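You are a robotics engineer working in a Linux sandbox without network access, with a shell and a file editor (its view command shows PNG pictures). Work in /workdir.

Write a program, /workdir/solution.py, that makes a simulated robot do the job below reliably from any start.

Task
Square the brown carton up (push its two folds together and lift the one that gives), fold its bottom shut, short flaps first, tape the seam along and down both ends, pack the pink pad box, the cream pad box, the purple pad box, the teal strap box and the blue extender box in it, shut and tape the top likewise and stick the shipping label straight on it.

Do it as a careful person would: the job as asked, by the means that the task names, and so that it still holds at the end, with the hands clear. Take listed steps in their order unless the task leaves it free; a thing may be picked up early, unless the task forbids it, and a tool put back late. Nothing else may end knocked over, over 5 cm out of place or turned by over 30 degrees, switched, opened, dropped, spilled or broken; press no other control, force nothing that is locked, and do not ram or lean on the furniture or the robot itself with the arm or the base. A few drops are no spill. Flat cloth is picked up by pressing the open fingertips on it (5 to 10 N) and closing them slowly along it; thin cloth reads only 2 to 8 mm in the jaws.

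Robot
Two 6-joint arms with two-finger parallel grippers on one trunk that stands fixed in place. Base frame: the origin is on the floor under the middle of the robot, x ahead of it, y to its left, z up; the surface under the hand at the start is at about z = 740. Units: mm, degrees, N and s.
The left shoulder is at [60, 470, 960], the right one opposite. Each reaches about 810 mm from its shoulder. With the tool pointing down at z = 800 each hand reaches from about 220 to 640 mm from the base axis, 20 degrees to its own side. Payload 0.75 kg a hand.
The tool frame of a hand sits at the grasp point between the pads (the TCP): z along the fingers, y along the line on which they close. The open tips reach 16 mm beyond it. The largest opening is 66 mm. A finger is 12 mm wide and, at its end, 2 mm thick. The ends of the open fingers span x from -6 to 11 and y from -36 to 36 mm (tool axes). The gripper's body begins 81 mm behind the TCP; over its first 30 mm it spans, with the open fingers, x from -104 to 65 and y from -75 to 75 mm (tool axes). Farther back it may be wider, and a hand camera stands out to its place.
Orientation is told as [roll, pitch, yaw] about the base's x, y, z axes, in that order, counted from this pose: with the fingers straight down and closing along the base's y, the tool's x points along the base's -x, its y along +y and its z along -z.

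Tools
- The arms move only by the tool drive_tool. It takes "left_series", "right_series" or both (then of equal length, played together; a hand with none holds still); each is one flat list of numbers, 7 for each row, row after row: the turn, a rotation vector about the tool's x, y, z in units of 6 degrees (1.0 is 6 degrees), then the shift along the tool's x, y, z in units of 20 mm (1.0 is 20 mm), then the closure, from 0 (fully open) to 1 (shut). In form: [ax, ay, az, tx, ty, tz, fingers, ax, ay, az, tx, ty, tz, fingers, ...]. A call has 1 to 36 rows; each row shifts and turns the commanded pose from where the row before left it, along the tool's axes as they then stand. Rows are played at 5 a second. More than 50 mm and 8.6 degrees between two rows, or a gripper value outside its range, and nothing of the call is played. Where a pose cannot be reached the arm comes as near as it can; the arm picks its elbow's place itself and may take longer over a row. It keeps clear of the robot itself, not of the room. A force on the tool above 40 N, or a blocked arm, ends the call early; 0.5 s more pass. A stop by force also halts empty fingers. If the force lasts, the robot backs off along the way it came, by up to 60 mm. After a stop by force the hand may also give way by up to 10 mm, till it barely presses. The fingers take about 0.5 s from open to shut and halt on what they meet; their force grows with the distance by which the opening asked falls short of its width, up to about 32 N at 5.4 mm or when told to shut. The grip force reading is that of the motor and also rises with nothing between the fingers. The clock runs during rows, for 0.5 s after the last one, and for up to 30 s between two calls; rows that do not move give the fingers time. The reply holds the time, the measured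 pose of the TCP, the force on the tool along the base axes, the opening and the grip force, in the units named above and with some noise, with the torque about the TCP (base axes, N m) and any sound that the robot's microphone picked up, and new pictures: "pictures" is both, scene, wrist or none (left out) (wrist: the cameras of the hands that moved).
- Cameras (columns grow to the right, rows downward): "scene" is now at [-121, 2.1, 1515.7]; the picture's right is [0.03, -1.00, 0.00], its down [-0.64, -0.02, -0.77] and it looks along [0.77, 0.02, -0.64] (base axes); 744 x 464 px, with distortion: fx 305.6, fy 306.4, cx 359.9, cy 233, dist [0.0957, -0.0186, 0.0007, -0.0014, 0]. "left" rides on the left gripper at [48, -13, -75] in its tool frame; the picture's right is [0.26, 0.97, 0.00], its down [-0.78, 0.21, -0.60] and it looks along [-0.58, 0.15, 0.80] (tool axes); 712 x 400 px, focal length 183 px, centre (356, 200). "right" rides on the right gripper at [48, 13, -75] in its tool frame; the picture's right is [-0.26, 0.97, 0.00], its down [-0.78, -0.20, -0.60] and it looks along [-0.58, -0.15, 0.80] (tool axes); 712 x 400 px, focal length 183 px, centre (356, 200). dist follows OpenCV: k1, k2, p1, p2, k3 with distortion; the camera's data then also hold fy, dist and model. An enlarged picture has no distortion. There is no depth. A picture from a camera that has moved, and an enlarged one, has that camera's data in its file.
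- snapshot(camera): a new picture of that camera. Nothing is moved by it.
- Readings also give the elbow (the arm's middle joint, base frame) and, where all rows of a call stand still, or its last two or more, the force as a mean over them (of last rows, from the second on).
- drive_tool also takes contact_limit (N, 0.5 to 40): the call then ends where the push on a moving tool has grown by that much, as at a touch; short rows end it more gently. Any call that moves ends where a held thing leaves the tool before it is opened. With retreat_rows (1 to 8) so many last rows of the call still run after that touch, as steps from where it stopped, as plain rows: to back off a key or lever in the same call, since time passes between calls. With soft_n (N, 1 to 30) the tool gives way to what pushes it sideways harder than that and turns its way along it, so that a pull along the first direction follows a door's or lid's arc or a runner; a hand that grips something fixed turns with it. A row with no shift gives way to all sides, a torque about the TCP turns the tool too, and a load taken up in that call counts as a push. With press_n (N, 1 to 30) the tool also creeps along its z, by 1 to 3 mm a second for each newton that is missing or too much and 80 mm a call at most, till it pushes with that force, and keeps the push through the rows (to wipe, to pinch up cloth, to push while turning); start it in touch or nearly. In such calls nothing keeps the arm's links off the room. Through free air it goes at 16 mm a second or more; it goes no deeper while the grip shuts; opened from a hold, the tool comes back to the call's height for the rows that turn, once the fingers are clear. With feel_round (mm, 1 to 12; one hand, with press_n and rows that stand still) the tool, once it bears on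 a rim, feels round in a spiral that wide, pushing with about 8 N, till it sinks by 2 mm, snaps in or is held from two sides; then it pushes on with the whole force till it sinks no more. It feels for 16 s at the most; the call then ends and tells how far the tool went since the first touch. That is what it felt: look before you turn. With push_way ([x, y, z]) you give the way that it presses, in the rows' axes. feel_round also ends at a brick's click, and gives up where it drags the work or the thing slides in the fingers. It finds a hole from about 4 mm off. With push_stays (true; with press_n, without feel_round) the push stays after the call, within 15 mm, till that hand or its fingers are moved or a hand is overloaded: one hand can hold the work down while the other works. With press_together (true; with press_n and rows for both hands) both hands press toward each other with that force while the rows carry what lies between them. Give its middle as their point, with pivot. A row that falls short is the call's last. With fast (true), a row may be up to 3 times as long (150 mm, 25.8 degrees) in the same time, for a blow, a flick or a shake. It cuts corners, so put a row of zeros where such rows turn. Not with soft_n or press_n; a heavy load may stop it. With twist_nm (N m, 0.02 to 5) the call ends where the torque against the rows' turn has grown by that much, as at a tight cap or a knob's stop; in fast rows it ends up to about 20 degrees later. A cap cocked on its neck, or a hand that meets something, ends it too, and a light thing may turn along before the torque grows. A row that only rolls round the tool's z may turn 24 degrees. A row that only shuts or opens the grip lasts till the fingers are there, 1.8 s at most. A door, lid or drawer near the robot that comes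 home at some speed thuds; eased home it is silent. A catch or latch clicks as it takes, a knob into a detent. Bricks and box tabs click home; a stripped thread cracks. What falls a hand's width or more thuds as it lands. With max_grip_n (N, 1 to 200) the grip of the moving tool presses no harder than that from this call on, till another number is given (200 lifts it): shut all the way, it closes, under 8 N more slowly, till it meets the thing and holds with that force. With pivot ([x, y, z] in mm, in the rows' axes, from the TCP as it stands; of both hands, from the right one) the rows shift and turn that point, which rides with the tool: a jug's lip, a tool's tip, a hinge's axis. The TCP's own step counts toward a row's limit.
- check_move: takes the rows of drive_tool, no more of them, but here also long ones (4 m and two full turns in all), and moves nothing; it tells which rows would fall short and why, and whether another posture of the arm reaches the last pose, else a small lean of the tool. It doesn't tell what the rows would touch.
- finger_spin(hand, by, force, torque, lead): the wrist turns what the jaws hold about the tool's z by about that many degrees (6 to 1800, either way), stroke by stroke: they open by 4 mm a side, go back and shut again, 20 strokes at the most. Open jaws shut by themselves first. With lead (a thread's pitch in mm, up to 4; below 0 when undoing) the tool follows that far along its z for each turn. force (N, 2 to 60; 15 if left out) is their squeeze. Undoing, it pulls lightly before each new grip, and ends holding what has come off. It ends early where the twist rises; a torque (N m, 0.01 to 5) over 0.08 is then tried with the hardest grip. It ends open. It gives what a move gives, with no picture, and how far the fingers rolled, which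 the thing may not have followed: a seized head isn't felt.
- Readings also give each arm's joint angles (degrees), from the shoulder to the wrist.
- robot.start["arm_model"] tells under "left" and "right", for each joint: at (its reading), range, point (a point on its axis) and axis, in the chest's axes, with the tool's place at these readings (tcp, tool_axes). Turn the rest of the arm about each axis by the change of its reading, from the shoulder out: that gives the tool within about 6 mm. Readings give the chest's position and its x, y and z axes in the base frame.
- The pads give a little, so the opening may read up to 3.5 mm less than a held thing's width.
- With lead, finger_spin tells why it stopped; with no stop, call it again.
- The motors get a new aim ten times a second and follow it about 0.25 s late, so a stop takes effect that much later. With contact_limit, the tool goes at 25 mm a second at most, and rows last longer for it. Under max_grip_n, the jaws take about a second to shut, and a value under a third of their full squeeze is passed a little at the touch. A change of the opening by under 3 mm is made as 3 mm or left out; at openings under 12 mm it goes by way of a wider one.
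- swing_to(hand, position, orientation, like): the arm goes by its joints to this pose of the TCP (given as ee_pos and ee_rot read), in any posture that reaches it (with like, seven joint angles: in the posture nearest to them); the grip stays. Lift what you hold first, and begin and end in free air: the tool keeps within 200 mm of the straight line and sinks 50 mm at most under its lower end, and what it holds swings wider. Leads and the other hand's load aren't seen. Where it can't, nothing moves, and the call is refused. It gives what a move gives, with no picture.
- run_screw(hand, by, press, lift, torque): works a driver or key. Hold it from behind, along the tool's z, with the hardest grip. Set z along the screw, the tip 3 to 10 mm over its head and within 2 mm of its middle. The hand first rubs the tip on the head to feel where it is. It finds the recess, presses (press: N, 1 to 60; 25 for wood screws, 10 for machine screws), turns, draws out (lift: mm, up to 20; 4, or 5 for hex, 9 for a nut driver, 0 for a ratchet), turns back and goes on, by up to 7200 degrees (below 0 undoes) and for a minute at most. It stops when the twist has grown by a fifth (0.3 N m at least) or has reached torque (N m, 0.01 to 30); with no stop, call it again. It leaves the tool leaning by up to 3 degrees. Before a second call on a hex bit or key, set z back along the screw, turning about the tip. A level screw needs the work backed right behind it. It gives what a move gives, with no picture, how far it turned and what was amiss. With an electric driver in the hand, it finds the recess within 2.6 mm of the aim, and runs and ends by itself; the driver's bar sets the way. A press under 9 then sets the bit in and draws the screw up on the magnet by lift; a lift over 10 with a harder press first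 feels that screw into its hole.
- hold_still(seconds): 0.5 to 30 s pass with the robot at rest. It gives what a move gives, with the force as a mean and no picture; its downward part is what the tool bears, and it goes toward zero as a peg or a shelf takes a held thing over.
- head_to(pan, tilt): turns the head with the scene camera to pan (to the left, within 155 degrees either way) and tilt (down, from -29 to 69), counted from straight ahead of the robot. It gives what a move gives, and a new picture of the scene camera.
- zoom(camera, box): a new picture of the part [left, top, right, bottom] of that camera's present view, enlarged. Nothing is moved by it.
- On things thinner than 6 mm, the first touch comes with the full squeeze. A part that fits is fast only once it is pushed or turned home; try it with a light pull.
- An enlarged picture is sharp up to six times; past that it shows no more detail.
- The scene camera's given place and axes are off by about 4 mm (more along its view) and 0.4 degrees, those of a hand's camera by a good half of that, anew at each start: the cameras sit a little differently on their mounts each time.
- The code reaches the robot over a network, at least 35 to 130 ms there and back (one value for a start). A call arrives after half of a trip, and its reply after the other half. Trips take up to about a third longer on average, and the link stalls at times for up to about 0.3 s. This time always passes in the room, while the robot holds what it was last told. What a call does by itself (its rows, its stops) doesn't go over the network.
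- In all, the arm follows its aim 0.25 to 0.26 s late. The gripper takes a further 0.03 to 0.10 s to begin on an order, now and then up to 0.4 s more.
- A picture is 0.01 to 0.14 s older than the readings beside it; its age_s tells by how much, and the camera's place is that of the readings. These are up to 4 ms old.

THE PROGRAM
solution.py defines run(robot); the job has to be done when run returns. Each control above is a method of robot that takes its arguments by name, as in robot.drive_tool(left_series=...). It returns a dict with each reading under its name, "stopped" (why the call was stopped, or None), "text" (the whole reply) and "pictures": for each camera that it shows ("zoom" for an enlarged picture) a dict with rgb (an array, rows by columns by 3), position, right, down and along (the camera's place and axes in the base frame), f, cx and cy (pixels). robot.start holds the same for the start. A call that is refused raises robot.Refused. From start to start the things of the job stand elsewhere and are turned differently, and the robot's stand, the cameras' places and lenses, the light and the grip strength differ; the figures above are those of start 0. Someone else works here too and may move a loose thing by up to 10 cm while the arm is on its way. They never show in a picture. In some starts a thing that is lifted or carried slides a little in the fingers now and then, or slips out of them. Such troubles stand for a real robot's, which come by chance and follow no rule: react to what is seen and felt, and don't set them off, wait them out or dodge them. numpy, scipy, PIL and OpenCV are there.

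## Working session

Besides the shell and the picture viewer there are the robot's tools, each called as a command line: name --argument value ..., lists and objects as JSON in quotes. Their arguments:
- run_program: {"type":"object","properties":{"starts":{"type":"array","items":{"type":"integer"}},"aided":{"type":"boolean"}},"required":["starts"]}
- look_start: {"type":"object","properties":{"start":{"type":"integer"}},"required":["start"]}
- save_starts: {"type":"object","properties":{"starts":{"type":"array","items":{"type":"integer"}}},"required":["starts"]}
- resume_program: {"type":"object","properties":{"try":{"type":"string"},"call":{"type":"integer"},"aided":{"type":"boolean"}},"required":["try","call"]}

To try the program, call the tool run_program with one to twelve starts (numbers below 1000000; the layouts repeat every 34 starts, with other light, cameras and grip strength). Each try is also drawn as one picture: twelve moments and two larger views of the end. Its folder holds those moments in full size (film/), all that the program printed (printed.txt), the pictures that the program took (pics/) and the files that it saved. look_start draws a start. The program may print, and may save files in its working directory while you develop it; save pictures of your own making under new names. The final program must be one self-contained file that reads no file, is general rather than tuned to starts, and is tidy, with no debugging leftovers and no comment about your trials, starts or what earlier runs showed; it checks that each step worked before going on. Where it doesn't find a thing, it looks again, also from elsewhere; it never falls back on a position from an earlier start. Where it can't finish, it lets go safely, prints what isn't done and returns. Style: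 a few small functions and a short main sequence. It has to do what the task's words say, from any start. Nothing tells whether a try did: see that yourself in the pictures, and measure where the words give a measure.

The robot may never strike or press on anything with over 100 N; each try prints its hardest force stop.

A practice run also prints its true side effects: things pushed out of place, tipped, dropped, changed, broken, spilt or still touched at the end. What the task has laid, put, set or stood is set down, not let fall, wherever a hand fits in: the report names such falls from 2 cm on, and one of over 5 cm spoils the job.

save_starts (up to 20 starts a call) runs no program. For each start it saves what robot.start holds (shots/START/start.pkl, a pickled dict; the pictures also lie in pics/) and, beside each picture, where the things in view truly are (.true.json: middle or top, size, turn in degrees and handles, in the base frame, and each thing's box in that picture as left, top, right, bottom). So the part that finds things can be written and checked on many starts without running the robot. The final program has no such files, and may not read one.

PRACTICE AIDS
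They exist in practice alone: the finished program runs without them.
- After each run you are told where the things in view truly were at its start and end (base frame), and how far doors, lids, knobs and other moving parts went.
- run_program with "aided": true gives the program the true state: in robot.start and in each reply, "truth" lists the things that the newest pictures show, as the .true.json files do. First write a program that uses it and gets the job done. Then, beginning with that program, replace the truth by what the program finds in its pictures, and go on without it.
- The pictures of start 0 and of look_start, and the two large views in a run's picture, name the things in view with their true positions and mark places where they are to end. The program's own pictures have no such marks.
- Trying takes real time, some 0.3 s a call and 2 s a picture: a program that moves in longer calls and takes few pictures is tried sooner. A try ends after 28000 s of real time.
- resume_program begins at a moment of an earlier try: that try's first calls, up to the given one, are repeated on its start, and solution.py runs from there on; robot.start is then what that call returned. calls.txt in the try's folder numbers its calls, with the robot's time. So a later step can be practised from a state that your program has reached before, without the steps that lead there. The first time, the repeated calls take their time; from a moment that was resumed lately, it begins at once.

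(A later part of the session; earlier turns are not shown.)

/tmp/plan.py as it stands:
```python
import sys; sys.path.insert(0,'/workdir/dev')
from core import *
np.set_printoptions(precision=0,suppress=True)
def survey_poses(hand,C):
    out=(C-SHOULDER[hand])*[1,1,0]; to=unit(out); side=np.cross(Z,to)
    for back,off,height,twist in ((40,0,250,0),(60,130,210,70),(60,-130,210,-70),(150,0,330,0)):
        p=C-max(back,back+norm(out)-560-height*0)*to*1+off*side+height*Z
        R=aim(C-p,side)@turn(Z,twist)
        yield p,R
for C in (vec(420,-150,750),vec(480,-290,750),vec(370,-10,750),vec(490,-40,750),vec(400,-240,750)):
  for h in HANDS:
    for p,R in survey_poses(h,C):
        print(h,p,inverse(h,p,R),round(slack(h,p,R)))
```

```bash
cd /workdir && cat dev/core.py
```

```text
"""Erect a carton, tape its bottom, pack it, tape its top and label it.

Lengths are in mm, angles in degrees. A pose is (position, rotation matrix) in the base frame.
"""
from contextlib import suppress
from functools import partial

import cv2
import numpy as np
from scipy.spatial.transform import Rotation

HANDS = ("left", "right")
X, Y, Z = np.eye(3)
TABLE, FREE_AIR = 740.0, 1090.0
DOWN = np.diag([-1.0, 1.0, -1.0])
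SHOULDER = {"left": np.array([60.0, 470.0, 960.0]), "right": np.array([60.0, -470.0, 960.0])}
MIRROR = {"left": np.array([-1, 1, 1, -1, 1, -1]), "right": np.ones(6)}
JOINT_RANGE = np.array([[-175, -104, 2, -175, -105, -175], [175, 70, 178, 175, 126, 175]])
STIFFNESS = np.array([160, 210, 250, 70, 70, 10])  # of the joints, N m per radian
OPEN, SHUT = 0.0, 1.0


class Failed(Exception):
    """A step of the job could not be done."""


class Refused(Failed):
    """The robot would not make a move."""


# ---------------------------------------------------------------- geometry

def vec(*values):
    return np.array(values, float)


def norm(v):
    return float(np.linalg.norm(v))


def unit(v):
    return np.asarray(v, float) / norm(v)


def sin(deg):
    return np.sin(np.radians(deg))


def cos(deg):
    return np.cos(np.radians(deg))


def wrap(deg, period=360):
    return (deg + period / 2) % period - period / 2


def heading(v):
    return float(np.degrees(np.arctan2(v[1], v[0])))


def spin(rotvec):
    return cv2.Rodrigues(np.radians(np.asarray(rotvec, float)))[0]


def turn(axis, deg):
    return spin(unit(axis) * deg)


def rotvec(R):
    return Rotation.from_matrix(R).as_rotvec(degrees=True)


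def opening(mm):
    return 1 - mm / 66


def aim(z, y):
    """Tool axes with the fingers along z, closing as nearly as possible along y."""
    z = unit(z)
    y = unit(y - np.dot(y, z) * z)
    return np.column_stack([np.cross(y, z), y, z])


def between(a, b, share):
    return a[0] + (b[0] - a[0]) * share, a[1] @ spin(rotvec(a[1].T @ b[1]) * share)


def forward(hand, q):
    R = turn(Z, q[0]) @ turn(Y, q[1])
    elbow = SHOULDER[hand] + R @ vec(60, 0, 300)
    R = R @ turn(Y, q[2])
    wrist = elbow + 300 * R[:, 2]
    R = R @ turn(Z, q[3]) @ turn(Y, q[4]) @ turn(Z, q[5])
    return wrist + 200 * R[:, 2], R


def inverse(hand, p, R, flipped=False, reach=605.9):
    """Joint angles for a pose; where the wrist would be beyond reach, those of the stretched arm."""
    w = p - 200 * R[:, 2] - SHOULDER[hand]
    upper, fore = np.hypot(60, 300), 300.0
    d = min(norm(w), reach)
    lean = np.degrees(np.arctan2(np.hypot(w[0], w[1]), w[2]))
    shoulder = lean - np.degrees(np.arccos((upper**2 + d**2 - fore**2) / (2 * upper * d)) + np.arctan2(60, 300))
    forearm = lean + np.degrees(np.arccos((fore**2 + d**2 - upper**2) / (2 * fore * d)))
    M = (turn(Z, heading(w)) @ turn(Y, forearm)).T @ R
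    roll, pitch, twist = heading(M[:, 2]), np.degrees(np.arccos(np.clip(M[2, 2], -1, 1))), heading([-M[2, 0], M[2, 1]])
    if flipped:
        roll, pitch, twist = wrap(roll + 180), -pitch, wrap(twist + 180)
    return vec(heading(w), shoulder, forearm - shoulder, roll, pitch, twist)


def shifted(hand, q, by):
    """The change of the first three joints that shifts the tool by so much."""
    return np.linalg.solve(np.column_stack([forward(hand, q + d)[0] - forward(hand, q)[0] for d in np.eye(6)[:3]]), by)


def next_joints(hand, p, R, last):
    """Joint angles for a pose close to the last ones. Where a straight wrist would make the forearm spin, the tool stays a little turned."""
    q = min((inverse(hand, p, R, flipped, 602) for flipped in (False, True)), key=lambda q: abs(wrap(q[3] - last[3])))
    q = last + wrap(q - last)
    excess = q[3] - np.clip(q[3], last[3] - 3 * abs(q[4]), last[3] + 3 * abs(q[4]))
    if excess and q[2] > 40:
        q[3:] = q[3] - excess, q[4] * cos(excess), q[5] + excess
        q[:3] += shifted(hand, q, p - forward(hand, q)[0])
    return q


def slack(hand, p, R, flipped=False):
    """Degrees left to the nearest joint limit, to the stretched elbow or to the straight wrist."""
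    q = inverse(hand, p, R, flipped)
    return min((q - JOINT_RANGE[0]).min(), (JOINT_RANGE[1] - q).min(), q[2] - 20, abs(q[4]) - 5)


def ease(hand, way, flipped):
    """The least slack along straight lines through some poses."""
    poses = [between(a, b, k / 6) for a, b in zip(way, way[1:]) for k in range(6)] + [way[-1][:2]]
    jump = np.abs(np.diff([inverse(hand, *pose, flipped) for pose in poses], axis=0)).max(initial=0)
    return min(slack(hand, *pose, flipped) for pose in poses) - max(0, jump - 60)


def comfort(hand, poses):
    """The least slack over some poses, in the posture that suits them best."""
    return max(min(slack(hand, *pose[:2], flipped) for pose in poses) for flipped in (False, True))


def rising(hand, pose, flipped):
    """Poses from this one up into the free air: straight up if the arm can do that, else with the wrist held still."""
    path = [(pose[0] + up * Z, pose[1]) for up in np.arange(0, max(1, FREE_AIR + 35 - pose[0][2]), 35)]
    if ease(hand, [path[0], path[-1]], flipped) > 8:
        return path
    q, path = inverse(hand, *pose[:2], flipped), path[:1]
    while path[-1][0][2] < FREE_AIR and len(path) < 16:
        p = path[-1][0]
        out = (p - SHOULDER[hand]) * vec(1, 1, 0)
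        drift = np.clip(35 - norm(out) / 10, -16, 16) * np.interp(p[2], [900, 1100], [0.25, 1])
        step = shifted(hand, q, 32 * Z + drift * unit(out))
        q[:3] += step / max(1, np.abs(step).max() / 7)
        path.append(forward(hand, q))
    return path


# ---------------------------------------------------------------- the robot

class Arm:
    """One arm: its calibration, its last reading and the pose that it is told to hold."""

    def __init__(self, hand):
        self.hand = hand
        self.errors = np.zeros(15)  # joint zeros, place of the base, turn and shift of the camera
        self.closure, self.sense, self.source = OPEN, np.zeros(6), None

    def update(self, reply):
        get = lambda name: np.array(reply[f"{self.hand}_{name}"], float)
        self.read = get("ee_pos"), Rotation.from_euler("xyz", get("ee_rot"), degrees=True).as_matrix() @ DOWN
        self.joints = np.delete(get("joint angles"), 2) * MIRROR[self.hand]
        self.force, self.width = get("force"), float(get("gripper_width"))
        self.flipped = self.joints[4] < 0

    def corrected(self, read, joints, errors):
        (p0, R0), (p1, R1) = forward(self.hand, joints), forward(self.hand, joints + errors[:6])
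        return read[0] + p1 - p0 + errors[6:9], R1 @ R0.T @ read[1]

    @property
    def pose(self):
        return self.corrected(self.read, self.joints, self.errors)

    def rest(self):
        """Takes the measured pose as the commanded one, as the robot does after a stop."""
        self.told, self.goal, self.aimed, self.trim, self.load = self.read, self.pose, self.joints, np.zeros(6), 0

    @property
    def miss(self):
        """The shift and the turn that would take the tool to its goal."""
        return np.r_[self.goal[0] - self.pose[0], rotvec(self.goal[1] @ self.pose[1].T)]

    def order(self, p, R, near):
        """What to ask for, against zero errors, sag and friction, so that the tool truly gets to (p, R) in a posture near that one."""
        q = next_joints(self.hand, p + self.trim[:3] - self.errors[6:9], spin(self.trim[3:]) @ R, near + self.errors[:6]) - self.errors[:6]
        q = np.clip(q, *(JOINT_RANGE + [[2, 2, 14, 2, 1.5, 2], [-2] * 6]))
        heights = np.array([at[2] + vec(-100, 16) * axes[2, 2] for at, axes in (forward(self.hand, q + d) for d in np.eye(7, 6))])
        to_mass, to_tips = (heights[6] - heights[:6]).T / np.radians(1000)
        q += np.degrees(self.load * to_tips / STIFFNESS)
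        self.sense = np.clip(self.sense + (q - self.aimed) / 0.15, -1, 1)
        self.goal, self.aimed = (p, R), q
        sag = vec(0, 3, 0, 3.3, 3.3, 0) * to_mass + vec(0, -0.2, 0.5, 0, 0, 0)
        friction = vec(0.2, 0.35 + 1.25 * abs(to_mass[1]), 0.45, 0.18, 0.2, 0.2)
        return forward(self.hand, q - sag + friction * self.sense)


class Rig:
    """Moves the arms to true poses in the base frame and takes calibrated pictures."""

    def __init__(self, robot):
        self.robot = robot
        self.arms = {hand: Arm(hand) for hand in HANDS}
        self.left, self.right = self.arms.values()
        self.scene_errors = np.zeros(6)
        self.white, self.places, self.attempt = {}, {}, 0
        self.scene = self.edge = self.gun_home = None
        for arm in self.arms.values():
            arm.update(robot.start)
            arm.rest()

    def call(self, name, **args):
        try:
            reply = getattr(self.robot, name)(**args)
        except self.robot.Refused as refusal:
            raise Refused(str(refusal)) from None
        if "left_ee_pos" in reply:
            for arm in self.arms.values():
                arm.update(reply)
        return reply

    def drive(self, arms, name, **args):
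        """Makes a call that moves these arms, and fails if they did not get through it. Returns the sounds heard."""
        try:
            reply = self.call(name, **args)
            if reply["stopped"] or "out of reach" in reply["text"]:
                raise Failed(f"a move was cut short: {reply['stopped'] or 'out of reach'}")
        except Failed:
            for arm in arms:
                arm.rest()
            raise
        return [word for line in reply["text"].splitlines() if line.startswith("heard:") for word in line.replace(",", " ").split()[1:]]

    def swing(self, arm, p, R, flips=(False,)):
        """Takes the arm by its joints to a pose, in the nearest of these postures, arching over the lower of the two ends."""
        start = arm.joints
        end = min((inverse(arm.hand, p, R, flipped) for flipped in flips), key=lambda q: norm(q - start))
        legs = int(np.abs(end - start).max() // (65 if start[4] * end[4] > 0 else 35)) + 1
        shares, done, floor = np.linspace(0, 1, legs + 1)[1:].tolist(), 0.0, min(arm.pose[0][2], p[2])
        arm.trim = np.zeros(6)
        while shares:
            q = start + (end - start) * shares[0]
            while shares[0] < 1 and forward(arm.hand, q)[0][2] < floor and q[1] > JOINT_RANGE[0, 1] + 10:
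                q[1] -= 3
            arm.told = arm.order(*forward(arm.hand, q), q - arm.errors[:6])
            like = np.insert(q * MIRROR[arm.hand], 2, 0)
            angles = Rotation.from_matrix(arm.told[1] @ DOWN).as_euler("xyz", degrees=True)
            try:
                self.drive([arm], "swing_to", hand=arm.hand, position=arm.told[0].tolist(), orientation=angles.tolist(), like=like.tolist())
                done = shares.pop(0)
            except Refused:
                if (shares[0] - done) * legs < 0.2:
                    raise
                shares.insert(0, (done + shares[0]) / 2)

    def play(self, paths, **options):
        """Plays one pose a row for each arm in paths. Returns the sounds heard."""
        count, heard = max(map(len, paths.values())), []
        for first in range(0, count, 36):
            series = {}
            for arm, path in paths.items():
                rows = series[f"{arm.hand}_series"] = []
                for i in range(first, min(count, first + 36)):
                    p, R, *closure = path[min(i, len(path) - 1)]
                    arm.closure = closure[0] if closure else arm.closure
                    p, R = arm.order(p, R, arm.aimed)
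                    shift, twist = arm.told[1].T @ (p - arm.told[0]), rotvec(arm.told[1].T @ R)
                    shift, twist = shift / max(1, norm(shift) / 49.5), twist / max(1, norm(twist) / 8.5)
                    arm.told = arm.told[0] + arm.told[1] @ shift, arm.told[1] @ spin(twist)
                    rows += [*(twist / 6).tolist(), *(shift / 20).tolist(), float(arm.closure)]
            heard += self.drive(paths, "drive_tool", **series, **options)
        return heard

    def move(self, ways, step=40, **options):
        """Takes each arm along straight lines through its list of poses, all in time with each other."""
        paths = {arm: [arm.goal] for arm in ways}
        for leg in range(max(map(len, ways.values()))):
            ends = {arm: way[min(leg, len(way) - 1)] for arm, way in ways.items()}
            starts = {arm: path[-1] for arm, path in paths.items()}
            rows = max(max(norm(ends[a][0] - starts[a][0]) / step, norm(rotvec(starts[a][1].T @ ends[a][1])) / 7.5) for a in ways)
            rows = max(1, int(np.ceil(rows)))
            for arm, end in ends.items():
                paths[arm] += [(*between(starts[arm], end, (i + 1) / rows), *end[2:]) for i in range(rows)]
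        return self.play({arm: path[1:] for arm, path in paths.items()}, **options)

    def go(self, arm, *way, **options):
        return self.move({arm: way}, **options)

    def shift(self, arm, by, **options):
        return self.go(arm, (arm.goal[0] + by, arm.goal[1]), **options)

    def leave(self, *arms):
        """Lifts the arms into the free air."""
        paths = {arm: rising(arm.hand, arm.goal, arm.flipped)[1:] for arm in arms if arm.goal[0][2] < FREE_AIR}
        if paths:
            self.play(paths)

    def enter(self, ways):
        """Brings each arm from above to the first of its poses, in the posture that suits them all."""
        self.leave(*ways)
        paths = {}
        for arm, way in ways.items():
            flipped = ease(arm.hand, way, True) > ease(arm.hand, way, False)
            paths[arm] = [(*pose, *way[0][2:]) for pose in rising(arm.hand, way[0], flipped)[::-1]]
            self.swing(arm, *paths[arm][0][:2], [flipped])
        return self.play(paths)

    def settle(self, *arms, within=1.5, tries=3, ways=1):
        """Trims the command till the soft joints have truly brought each tool to its goal, in these ways of the six."""
        for _ in range(tries):
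            off = [arm for arm in arms if norm(arm.miss * ways) > within]
            if not off:
                break
            for arm in off:
                arm.trim = np.clip(arm.trim + 0.8 * arm.miss * ways, -20, 20)
            self.play({arm: [arm.goal] * 2 for arm in off})

    def press_in(self, poses, depths, lag):
        """Takes arms through poses(depth), depth by depth, till they trail by lag in all or meet a firm push. Returns that depth."""
        for depth in depths:
            self.move({arm: [pose] for arm, pose in poses(depth).items()}, step=5)
            ways = {arm: unit(pose[0] - arm.goal[0]) for arm, pose in poses(depth + 1).items()}
            note(f"   press {depth}", [(round(arm.miss[:3] @ way), round(norm(arm.force))) for arm, way in ways.items()])
            if sum(arm.miss[:3] @ way for arm, way in ways.items()) > lag or max(norm(arm.force) for arm in ways) > 31:
                break
        return depth

    def bear(self, arm, load):
        """Presses the fingertips straight down with so many newtons, by bending each soft joint as far as that takes."""
        for arm.load in np.linspace(arm.load, load, 3)[1:]:
            self.play({arm: [arm.goal] * 2})

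    def grip(self, arm, closure, **options):
        self.play({arm: [(*arm.goal, closure)] * 3}, **options)
        return arm.width

    def take(self, arm, source, force=200):
        """Grips a thing that can be set down again at the pose source."""
        arm.source = source
        self.grip(arm, SHUT, max_grip_n=force)

    def release(self, arm, width):
        arm.source = None
        self.grip(arm, opening(width), max_grip_n=200)

    def look_ahead(self):
        self.scene = View(self, "scene", self.call("head_to", pan=0, tilt=45)["pictures"]["scene"])

    def snap(self, camera):
        return View(self, camera, self.call("snapshot", camera=camera)["pictures"][camera])

    def zoom(self, points, view=None, margin=0.12):
        """An enlarged picture of the part of a camera's view that holds these points."""
        view = view or self.scene
        pixels, size = view.project(points), np.array(view.rgb.shape[1::-1])
        middle, span = (pixels.max(0) + pixels.min(0)) / 2, np.ptp(pixels, axis=0)
        half = size / 2 * np.clip((span / size).max() * (1 + 2 * margin), 1 / 6, 0.9)
        middle = np.clip(middle, half, size - half)
        box = [int(round(c)) for c in (*(middle - half), *(middle + half))]
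        return View(self, view.camera, self.call("zoom", camera=view.camera, box=box)["pictures"]["zoom"])


# ---------------------------------------------------------------- pictures

class View:
    """A picture, with its colours balanced and its camera put where it truly is."""

    def __init__(self, rig, camera, picture):
        self.camera, self.rgb = camera, picture["rgb"]
        self.focal = vec(picture["f"], picture.get("fy", picture["f"]))
        self.centre = vec(picture["cx"], picture["cy"]) - 0.5
        self.dist = np.array(picture.get("dist", np.zeros(5)), float)
        axes = np.column_stack([picture["right"], picture["down"], picture["along"]])
        self.given = np.array(picture["position"], float), Rotation.from_matrix(axes).as_matrix()
        self.arm = rig.arms.get(camera)
        if self.arm:
            self.read, self.joints = self.arm.read, self.arm.joints
        self.place(self.arm.errors if self.arm else rig.scene_errors)
        if camera not in rig.white:
            rig.white[camera] = white_of(self.rgb)
        self.colour = cv2.GaussianBlur(self.rgb.astype(np.float32), (0, 0), 0.8) / rig.white[camera]

    def place(self, errors):
        p, R = self.given
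        if self.arm:
            self.tool = self.arm.corrected(self.read, self.joints, errors)
            carry = self.tool[1] @ self.read[1].T
            p, R = self.tool[0] + carry @ (p - self.read[0]), carry @ R
        self.eye, self.axes = p + R @ errors[-3:], R @ spin(errors[-6:-3])

    def project(self, points):
        local = (np.reshape(points, (-1, 3)) - self.eye) @ self.axes
        xy = local[:, :2] / np.maximum(local[:, 2:], 1.0)
        r2 = np.minimum((xy**2).sum(1, keepdims=True), 3.0)
        return self.centre + self.focal * xy * (1 + self.dist[0] * r2 + self.dist[1] * r2**2)

    def onto(self, pixels, z):
        """The points at height z that these pixels show."""
        xy = seen = (np.reshape(pixels, (-1, 2)) - self.centre) / self.focal
        for _ in range(6):
            r2 = (xy**2).sum(1, keepdims=True)
            xy = seen / (1 + self.dist[0] * r2 + self.dist[1] * r2**2)
        rays = np.c_[xy, np.ones(len(xy))] @ self.axes.T
        return self.eye + rays * (z - self.eye[2]) / np.minimum(rays[:, 2:], -1e-3)

    def sample(self, image, pixels):
        """Values of an image at these pixels; not a number outside it."""
        maps = np.reshape(pixels, (-1, np.shape(pixels)[-2], 2)).astype(np.float32)
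        values = cv2.remap(image, maps[..., 0], maps[..., 1], cv2.INTER_LINEAR, borderValue=(np.nan,) * 3)
        return values.reshape(np.shape(pixels)[:-1] + image.shape[2:])


def white_of(rgb):
    """The camera's colour cast, from the grey room that fills most of a wide picture."""
    pixels = cv2.blur(rgb.astype(np.float32), (5, 5)).reshape(-1, 3) + 1
    pixels = pixels[(pixels.mean(1) > np.percentile(pixels.mean(1), 50)) & (pixels.max(1) < 250)]
    tint = np.log(pixels / pixels[:, 1:2])
    grey = np.median(tint, axis=0)
    for reach in (0.2, 0.1, 0.05):
        near = np.abs(tint - grey).max(1) < reach
        grey = np.median(tint[near], axis=0) if near.any() else grey
    return (np.exp(grey) * np.median(pixels[near, 1] if near.any() else pixels[:, 1])).astype(np.float32)


def tints(colour):
    """Brightness, red against blue, and green against both."""
    r, g, b = np.moveaxis(np.log(np.maximum(colour, 0) + 0.02), -1, 0)
    return colour.max(-1), r - b, g - (r + b) / 2
```

```bash
cd /workdir && cat dev/plan.py
```

```text
# ---------------------------------------------------------------- poses of the hands

HAND = np.vstack([block((-6, 8), (-36, 36), (16,)), block((-15, 15), (-44, 44), (-20,)), block((-30, 30), (-58, 58), (-55,)),
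                  block((-35, 35), (-75, -38, 0, 38, 75), (-81, -105)), block((65,), (-27, 0, 27), (-63, -92)),
                  block((-104,), (-23, 23), (-100, -138)), block((-35, 35), (-35, 35), (-150, -200))])  # its corners, fingers open
TIPPED = 14.0
HOLD = 16.0  # the newtons with which the left hand keeps the carton in place
SLIDE = 95.0  # how far the carton is taken away from the goods while its walls rise
SLOTS = {"pink": (62, 7), "cream": (0, 4), "purple": (-62, 7), "teal": (31, 45), "blue": (-31, 45)}  # along the carton, and above the table
GUN_GRIP = vec(-76, -27, -2), aim(vec(sin(34), 0, -cos(34)), Y)  # the hand, from the middle of the tape gun's roll
GUN_HUNG = GUN_GRIP[0], turn(Y, -6) @ GUN_GRIP[1]  # the same, once the gun has sagged in the jaws


def tip(p, R, *closure):
    """The pose that puts the fingertips at p."""
    return (p - 16 * R[:, 2], R, *closure)


def raised(pose, by):
    return (pose[0] + by * Z, *pose[1:])


def on_flat(hand, flat, up):
    """Shut fingertips on this hand's part of the flat carton, leaning toward their shoulder as far as their reach needs."""
    middle, R = frame(flat, TABLE + up)
    p = middle + R @ (vec(-115, -85, 11) if hand == "left" else vec(110, 0, 13.5))
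    out = (p - SHOULDER[hand]) * vec(1, 1, 0)
    lean = np.interp(norm(out), [480, 680], [0, 33])
    return tip(p + 8 * sin(lean) * Z, turn(Z, heading(out)) @ aim(vec(sin(lean), 0, -cos(lean)), Y), SHUT)


def behind_fold(flat, angle, slide=0.0, up=0.0):
    """The left fingertips behind the carton's left fold, leaning away from the wall that rises there and toward their shoulder."""
    (middle, R), tilt = frame(flat), np.interp(angle, [64, 90], [22, 50])
    axes = turn(Z, np.clip(-70 - flat[2], 0, 25)) @ aim(vec(sin(tilt), 0, -cos(tilt)), Y)
    return tip(middle + R @ vec(slide - 220, -10, up), R @ axes, SHUT)


def at_fold(flat, angle, press, slide=0.0):
    """The right fingertips pressed on the carton's right fold, which has risen by angle."""
    (middle, R), share = frame(flat), np.interp(angle, [50, 90], [0, 1])
    tilt = 12 - 37 * share
    p = vec(33 + slide, -10, -1) + (170 - press) * vec(cos(angle), 0, sin(angle)) - 8 * share * vec(sin(tilt - 18), 0, cos(tilt - 18))
    return tip(middle + R @ p, R @ aim(vec(-sin(tilt), 0, -cos(tilt)), -Y), SHUT)


def clasp(hand, middle, R, swing, gap):
    """Open fingertips on this hand's end wall. R's x runs to the right end; swing leans the hand from straight down toward R's y."""
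    inward = R[:, 0] * (1 if hand == "left" else -1)
    along = R @ vec(0, sin(swing), -cos(swing))
    z, x = sin(83) * inward + cos(83) * along, sin(83) * along - cos(83) * inward
    return tip(middle - (LONG + 2 + gap) * inward, aim(z, np.cross(z, x)), opening(44))


def own_end(hand, R):
    """The carton's axes as this hand sees them, with x running inward from its end."""
    return R if hand == "left" else R @ turn(Z, 180)


def short_flap(hand, rim, R, angle):
    """Shut fingertips that have pushed this hand's short flap in by that angle."""
    R, lean = own_end(hand, R), np.interp(angle, [0, 90, 130], [45, 40, 30])
    touch = vec(3.5 - LONG, 0, -4) + turn(Y, angle) @ vec(-6, 0, 55)
    return tip(rim + R @ touch, R @ aim(vec(sin(lean), 0, -cos(lean)), Y), SHUT)


def long_flap(hand, rim, R, angle, inset, height, *closure):
    """Fingertips on both faces of a long flap (the left hand's is the near one) that is turned in by angle."""
    R, flap = own_end(hand, R), turn(X, -angle)
    p = vec(inset - LONG, 3.5 - WIDE, 0) + flap @ vec(0, -1.75, height)
    return tip(rim + R @ p, R @ flap @ aim(vec(1, 0, -1), Y), *closure)


def far_flap(rim, R, angle, press=0.0):
    """The right hand's shut fingertips on the middle of the far flap, which they have pushed in by angle."""
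    touch = vec(0, WIDE - 3.5, -press) + turn(X, angle) @ vec(0, 8, 58)
    share = np.interp(angle, [40, 90], [0, 1])
    return tip(rim + R @ touch, R @ turn(X, -10 * share) @ turn(Y, 40 - 12 * share) @ aim(-Z, -Y), SHUT)


def near_flap(rim, R, angle, inset=62.0):
    """The left hand's open fingers, nearly level. One has pushed the near flap in by angle; at 90 they span the seam."""
    touch = vec(inset - LONG, 36.5 - WIDE, 8) + turn(X, -angle) @ vec(0, -3.5, 52)
    return tip(rim + R @ touch, R @ turn(Z, 22) @ aim(vec(cos(24), 0, -sin(24)), Y), OPEN)


def beyond_seam(rim, R):
    """The left hand's fingertips on the far flap, clear of the tape gun's way."""
    return tip(rim + R @ vec(-98, 70, 8), R @ turn(Z, -27) @ aim(vec(cos(19), 0, -sin(19)), Y), opening(18))


def on_gun(place, grip=GUN_GRIP):
    """The hand on the handle of the tape gun that lies at this place."""
    middle, R = frame(place, TABLE + GUN_LEVEL)
    return middle + R @ grip[0], R @ grip[1]


def gun_on(rim, R, along, height, lean, grip):
    """The hand's pose when the gun's roller is at this place over the seam and its handle leans to the left by lean.

    A handle that leans far is also tipped toward the robot, which keeps the hand within easy reach.
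    """
    axes = R @ turn(X, np.interp(lean, [25, 46], [0, TIPPED])) @ turn(Y, -lean) @ np.column_stack([-Z, X, -Y])
    return rim + R @ vec(along, 0, height) + axes @ (grip[0] - ROLLER), axes @ grip[1]


def stroke(rim, R, grip):
    """The corners of the hand's way when it tapes."""
    stops = (LONG + 30, 40, 20), (LONG + 25, -28, 9), (LONG - 4, 22, 14), (-100, 12, 12), (-LONG - 26, -4, 46), (-LONG - 12, -32, 46)
    poses = [gun_on(rim, R, *at, grip) for at in stops]
    return [*poses[:2], gun_on(rim, R, LONG, -28, 9, (grip[0], grip[1] @ turn(Z, 20))), *poses[2:]]


def on_box(name, place, foot, lean=20, tilt=0):
    """Fingertips on the long sides of a box that stands so high off the table. They point along its heading by lean."""
    top, R = frame(place, TABLE + foot + GOODS[name][2])
    return tip(top + R @ vec(8, 0, -16), R @ turn(X, tilt) @ aim(vec(sin(lean), 0, -cos(lean)), Y))


def in_slot(name, carton_place, up=0.0):
    """The right hand with a box so far over its place in the carton, leaning so as to keep clear of the flaps."""
    along, foot = SLOTS[name]
    place = carton_place + turn(Z, carton_place[2]) @ vec(along, np.interp(up, [20, 80], [12, 18]), 90)
    return on_box(name, place, foot + up + abs(along) / 12, 20, -along / 5)


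def on_label(place, level, along, up, tilt, gap=0.0):
    """Fingers above and below the near end of a label, pointing along it and down by tilt. The lower tip is at along and up."""
    middle, R = frame(place, level)
    axes = R @ aim(vec(cos(tilt), 0, -sin(tilt)), Z)
    return tip(middle + R @ vec(along, 0, up) + gap / 2 * axes[:, 1], axes, opening(gap))


def on_top(place, along, up):
    """The right hand's open fingertips side by side on the label that lies at this place on the carton."""
    middle, R = frame(place, TABLE + UNDER["top"] + 2 * DEEP + 3.5)
    return tip(middle + R @ vec(along, 0, up), R @ aim(-Z, -Y), opening(46))


# ---------------------------------------------------------------- choosing places

STAND = 182.0  # the x at which the robot's own base plate ends
BULK = {"stand": [block((0, STAND + 10), (-700, 700), (40, 103))], "goods board": cuboid(*BOARD),
        "label": [block((-57, 80), (-70, 70), (0, 75))],
        "tape gun": [block((-54, 54), (-22, 22), (0, 58)), block((-38, 38), (-38, 38), (0, 58)), block((-22, 22), (-54, 54), (0, 58)),
                     block((-190, -40), (-38, -16), (0, 46)), block((40, 117), (-73, -25), (0, 58))],
        **{name: cuboid(*size, 8) for name, size in GOODS.items()}}


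def room(points, bulks):
    """The least distance from some points to some blocks, each given with its place."""
    least = np.inf
    for solids, place in bulks:
        origin, R = frame(place)
        local = (points - origin) @ R
        for solid in solids:
            outside = np.maximum(solid.min(0) - local, local - solid.max(0))
            least = min(least, (np.linalg.norm(np.maximum(outside, 0), axis=1) + np.minimum(outside.max(1), 0)).min())
    return least


def in_the_way(rig, *but):
    return [(BULK[name], place) for name, place in {**rig.places, "stand": vec(0, 0, 0)}.items() if name in BULK and name not in but]


def corners_of(*poses, fingers=66):
    hand = HAND - (HAND[:, 2:] > -60) * np.sign(HAND) * vec(0, 33 - fingers / 2, 0)
    return np.vstack([hand @ pose[1].T + pose[0] for pose in poses])


def footprint(place, half_length, half_width):
    xs, ys = np.linspace(-half_length, half_length, 13), np.linspace(-half_width, half_width, 9)
    return placed([np.vstack([block(xs, ys[[0, -1]], (4,)), block(xs[[0, -1]], ys, (4,))])], *place)[0]


def best(candidates, margins, enough=np.inf):
    """The candidate whose least margin is the greatest, or the first one with enough of it."""
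    found = -np.inf, None
    for candidate in candidates:
        least = np.inf
        for margin in margins(candidate):
            least = min(least, margin)
            if least <= found[0]:
                break
        else:
            found = least, candidate
            if least >= enough:
                break
    note(f"  best {found[0]:.0f} {found[1]}")
    return found[1]


def squaring_place(rig, flat):
    """The nearest place from which both hands get at the flat carton's folds, with the left arm stiff against the push."""
    def margins(place):
        lefts, right = [behind_fold(place, 0), behind_fold(place, 76, SLIDE, 10), behind_fold(place, 90, SLIDE, 10)], at_fold(place, 2, -13)
        yield 52 - heading(lefts[0][0] - SHOULDER["left"]) + place[2]
        yield comfort("left", lefts) * 0.7
        yield footprint(place, 140, DEEP)[:, 0].min() - rig.edge + 8
        yield footprint(place, 206, 137)[:, 0].min() - STAND
        yield room(corners_of(*lefts, fingers=0), in_the_way(rig)) + 3
        yield room(corners_of(right, fingers=0), in_the_way(rig))
        yield room(footprint(place, 206, 137), in_the_way(rig)) + 3
        yield room(footprint((flat + place) / 2, 206, 137), in_the_way(rig)) + 10

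    turns = np.arange(0, max(1, -78 - flat[2]), 7)
    shifts = sorted(block(range(-60, 61, 10), range(-100, 21, 20), turns), key=lambda shift: norm(shift * vec(1, 1, 2)))
    return best([flat + turn(Z, flat[2]) @ shift for shift in shifts], margins, 8)


def gun_margins(place, height, gun):
    """How far the carton is from the tape gun, and from the hand that takes it."""
    yield room(footprint(place, LONG, WIDE), [(BULK["tape gun"], gun)]) / 2
    yield room(corners_of(on_gun(gun), fingers=45), [(cuboid(2 * LONG, 2 * WIDE, height), place)]) / 2


def closing_margins(rig, place, height):
    """How well both hands can fold and tape the flaps of a carton of this height, and fetch the gun past it."""
    rim, R = frame(place, TABLE + height)
    yield (footprint(place, LONG, WIDE)[:, 0].min() - rig.edge + 40) / 2
    yield room(footprint(place, LONG, WIDE) + 40 * Z, in_the_way(rig)) / 2
    yield room(footprint(place, LONG, WIDE), in_the_way(rig)) / 2
    yield comfort("right", stroke(rim, R, GUN_HUNG))
    yield inverse("right", *stroke(rim, R, GUN_HUNG)[-2])[2] - 35
    yield comfort("left", [beyond_seam(rim, R)])
    yield from gun_margins(place, height, rig.places["tape gun"])
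    for hand in HANDS:
        last = [near_flap(rim, R, 0), near_flap(rim, R, 90)] if hand == "left" else [far_flap(rim, R, 25), far_flap(rim, R, 90)]
        yield comfort(hand, last + [short_flap(hand, rim, R, 105), long_flap(hand, rim, R, 0, 40, 100), long_flap(hand, rim, R, 50, 40, 0)])


def clasp_margins(rig, place, before, after):
    """How well both hands get at the end walls, and turn with them, between two holds: each across the carton and above the table."""
    middle, R = frame(place)
    for hand in HANDS:
        poses = [clasp(hand, middle + R @ vec(0, across, height + up), R, swing, gap)
                 for (across, height), swing, gap, up in ((before, 90, 25, 0), (after, 0, -8, 0), (after, 0, 8, 0), (after, 0, 20, 35))]
        yield room(corners_of(*poses), in_the_way(rig))
        yield max(ease(hand, poses, flipped) for flipped in (False, True)) + 5


def work_place(margins):
    """The best place for closing the carton, allowing for the way it creeps while its flaps are folded."""
    return best(block(range(300, 441, 20), range(-80, -281, -20), range(-55, -91, -5)), margins) + vec(8, 0, 3)


def bottom_up_place(rig):
    def margins(place):
        yield from closing_margins(rig, place, 2 * DEEP + FLAP)
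        yield from clasp_margins(rig, place, (-50, DEEP + FLAP + 15), (55, DEEP + FLAP))

    return work_place(margins)


def upright_place(rig):
    def margins(place):
        yield from closing_margins(rig, place, 2 * DEEP + 3.5)
        yield from gun_margins(place, 2 * DEEP + 7, rig.gun_home)
        yield comfort("right", [in_slot(name, place, up) for name in ("pink", "purple") for up in (0, 215)])
        yield from clasp_margins(rig, place, (-34, WIDE + 55), (55, DEEP + 37))

    return work_place(margins)


def grasp_margins(rig, hand, name, place, lean):
    """How well a hand gets at a box that stands at this place."""
    pose = on_box(name, place, foot_at(rig, place), lean)
    yield room(corners_of(pose), in_the_way(rig, name, "goods board") + [(carton(3.5, FLAP), rig.places["carton"])]) + 5
    yield comfort(hand, [pose, raised(pose, 70)])


def grasp_choice(rig, hand, name, leans):
    """A box's place, headed away from the end that suits a hand best, the lean for it and how well that does."""
    margins = lambda choice: grasp_margins(rig, hand, name, *choice)
    choice = best([(rig.places[name] + end * Z, lean) for lean in leans for end in (0, 180)], margins, 10)
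    return (*choice, min(margins(choice)))


def relay_place(rig, name, lean):
    """Where the left hand can set a box down for the right one: on the table or well on the board."""
    others = in_the_way(rig, name, "goods board") + [(carton(3.5, FLAP), rig.places["carton"])]

    def margins(place):
        rim = footprint(place, *np.divide(GOODS[name][:2], 2))
        yield place[0] - rig.edge - 25
        yield room(footprint(place, GOODS[name][0] / 2, 40) + 20 * Z, others)
        yield board_margin(rig, place) - 25 if foot_at(rig, place) else room(rim, [(BULK["goods board"], rig.places["goods board"])]) + 8
        yield from grasp_margins(rig, "right", name, place, 20)
        yield from grasp_margins(rig, "left", name, place, lean)

    return best(sorted(block(range(260, 521, 15), range(-120, 121, 15), range(-60, 61, 20)), key=lambda place: norm(place - vec(310, 20, 20))), margins, 20)


def board_margin(rig, place):
    """How far a place lies inside the goods board."""
    middle, R = frame(rig.places["goods board"])
    return (np.divide(BOARD[:2], 2) - np.abs((frame(place)[0] - middle) @ R)[:2]).min()


def foot_at(rig, place):
    return BOARD[2] * (board_margin(rig, place) > 0)


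def label_tilt(rig):
    """The flattest tilt at which the right hand gets at the label past the carton."""
    def margins(tilt):
        poses = [on_label(rig.places["label"], TABLE + LABEL_LEVEL, along, -6, tilt, 36) for along in (-68, -43)]
        yield room(corners_of(*poses, fingers=36), in_the_way(rig, "label") + [(carton(3.5, 3.5), rig.places["carton"])])
        yield comfort("right", poses)

    return best(range(25, 70, 5), margins, 12)
```

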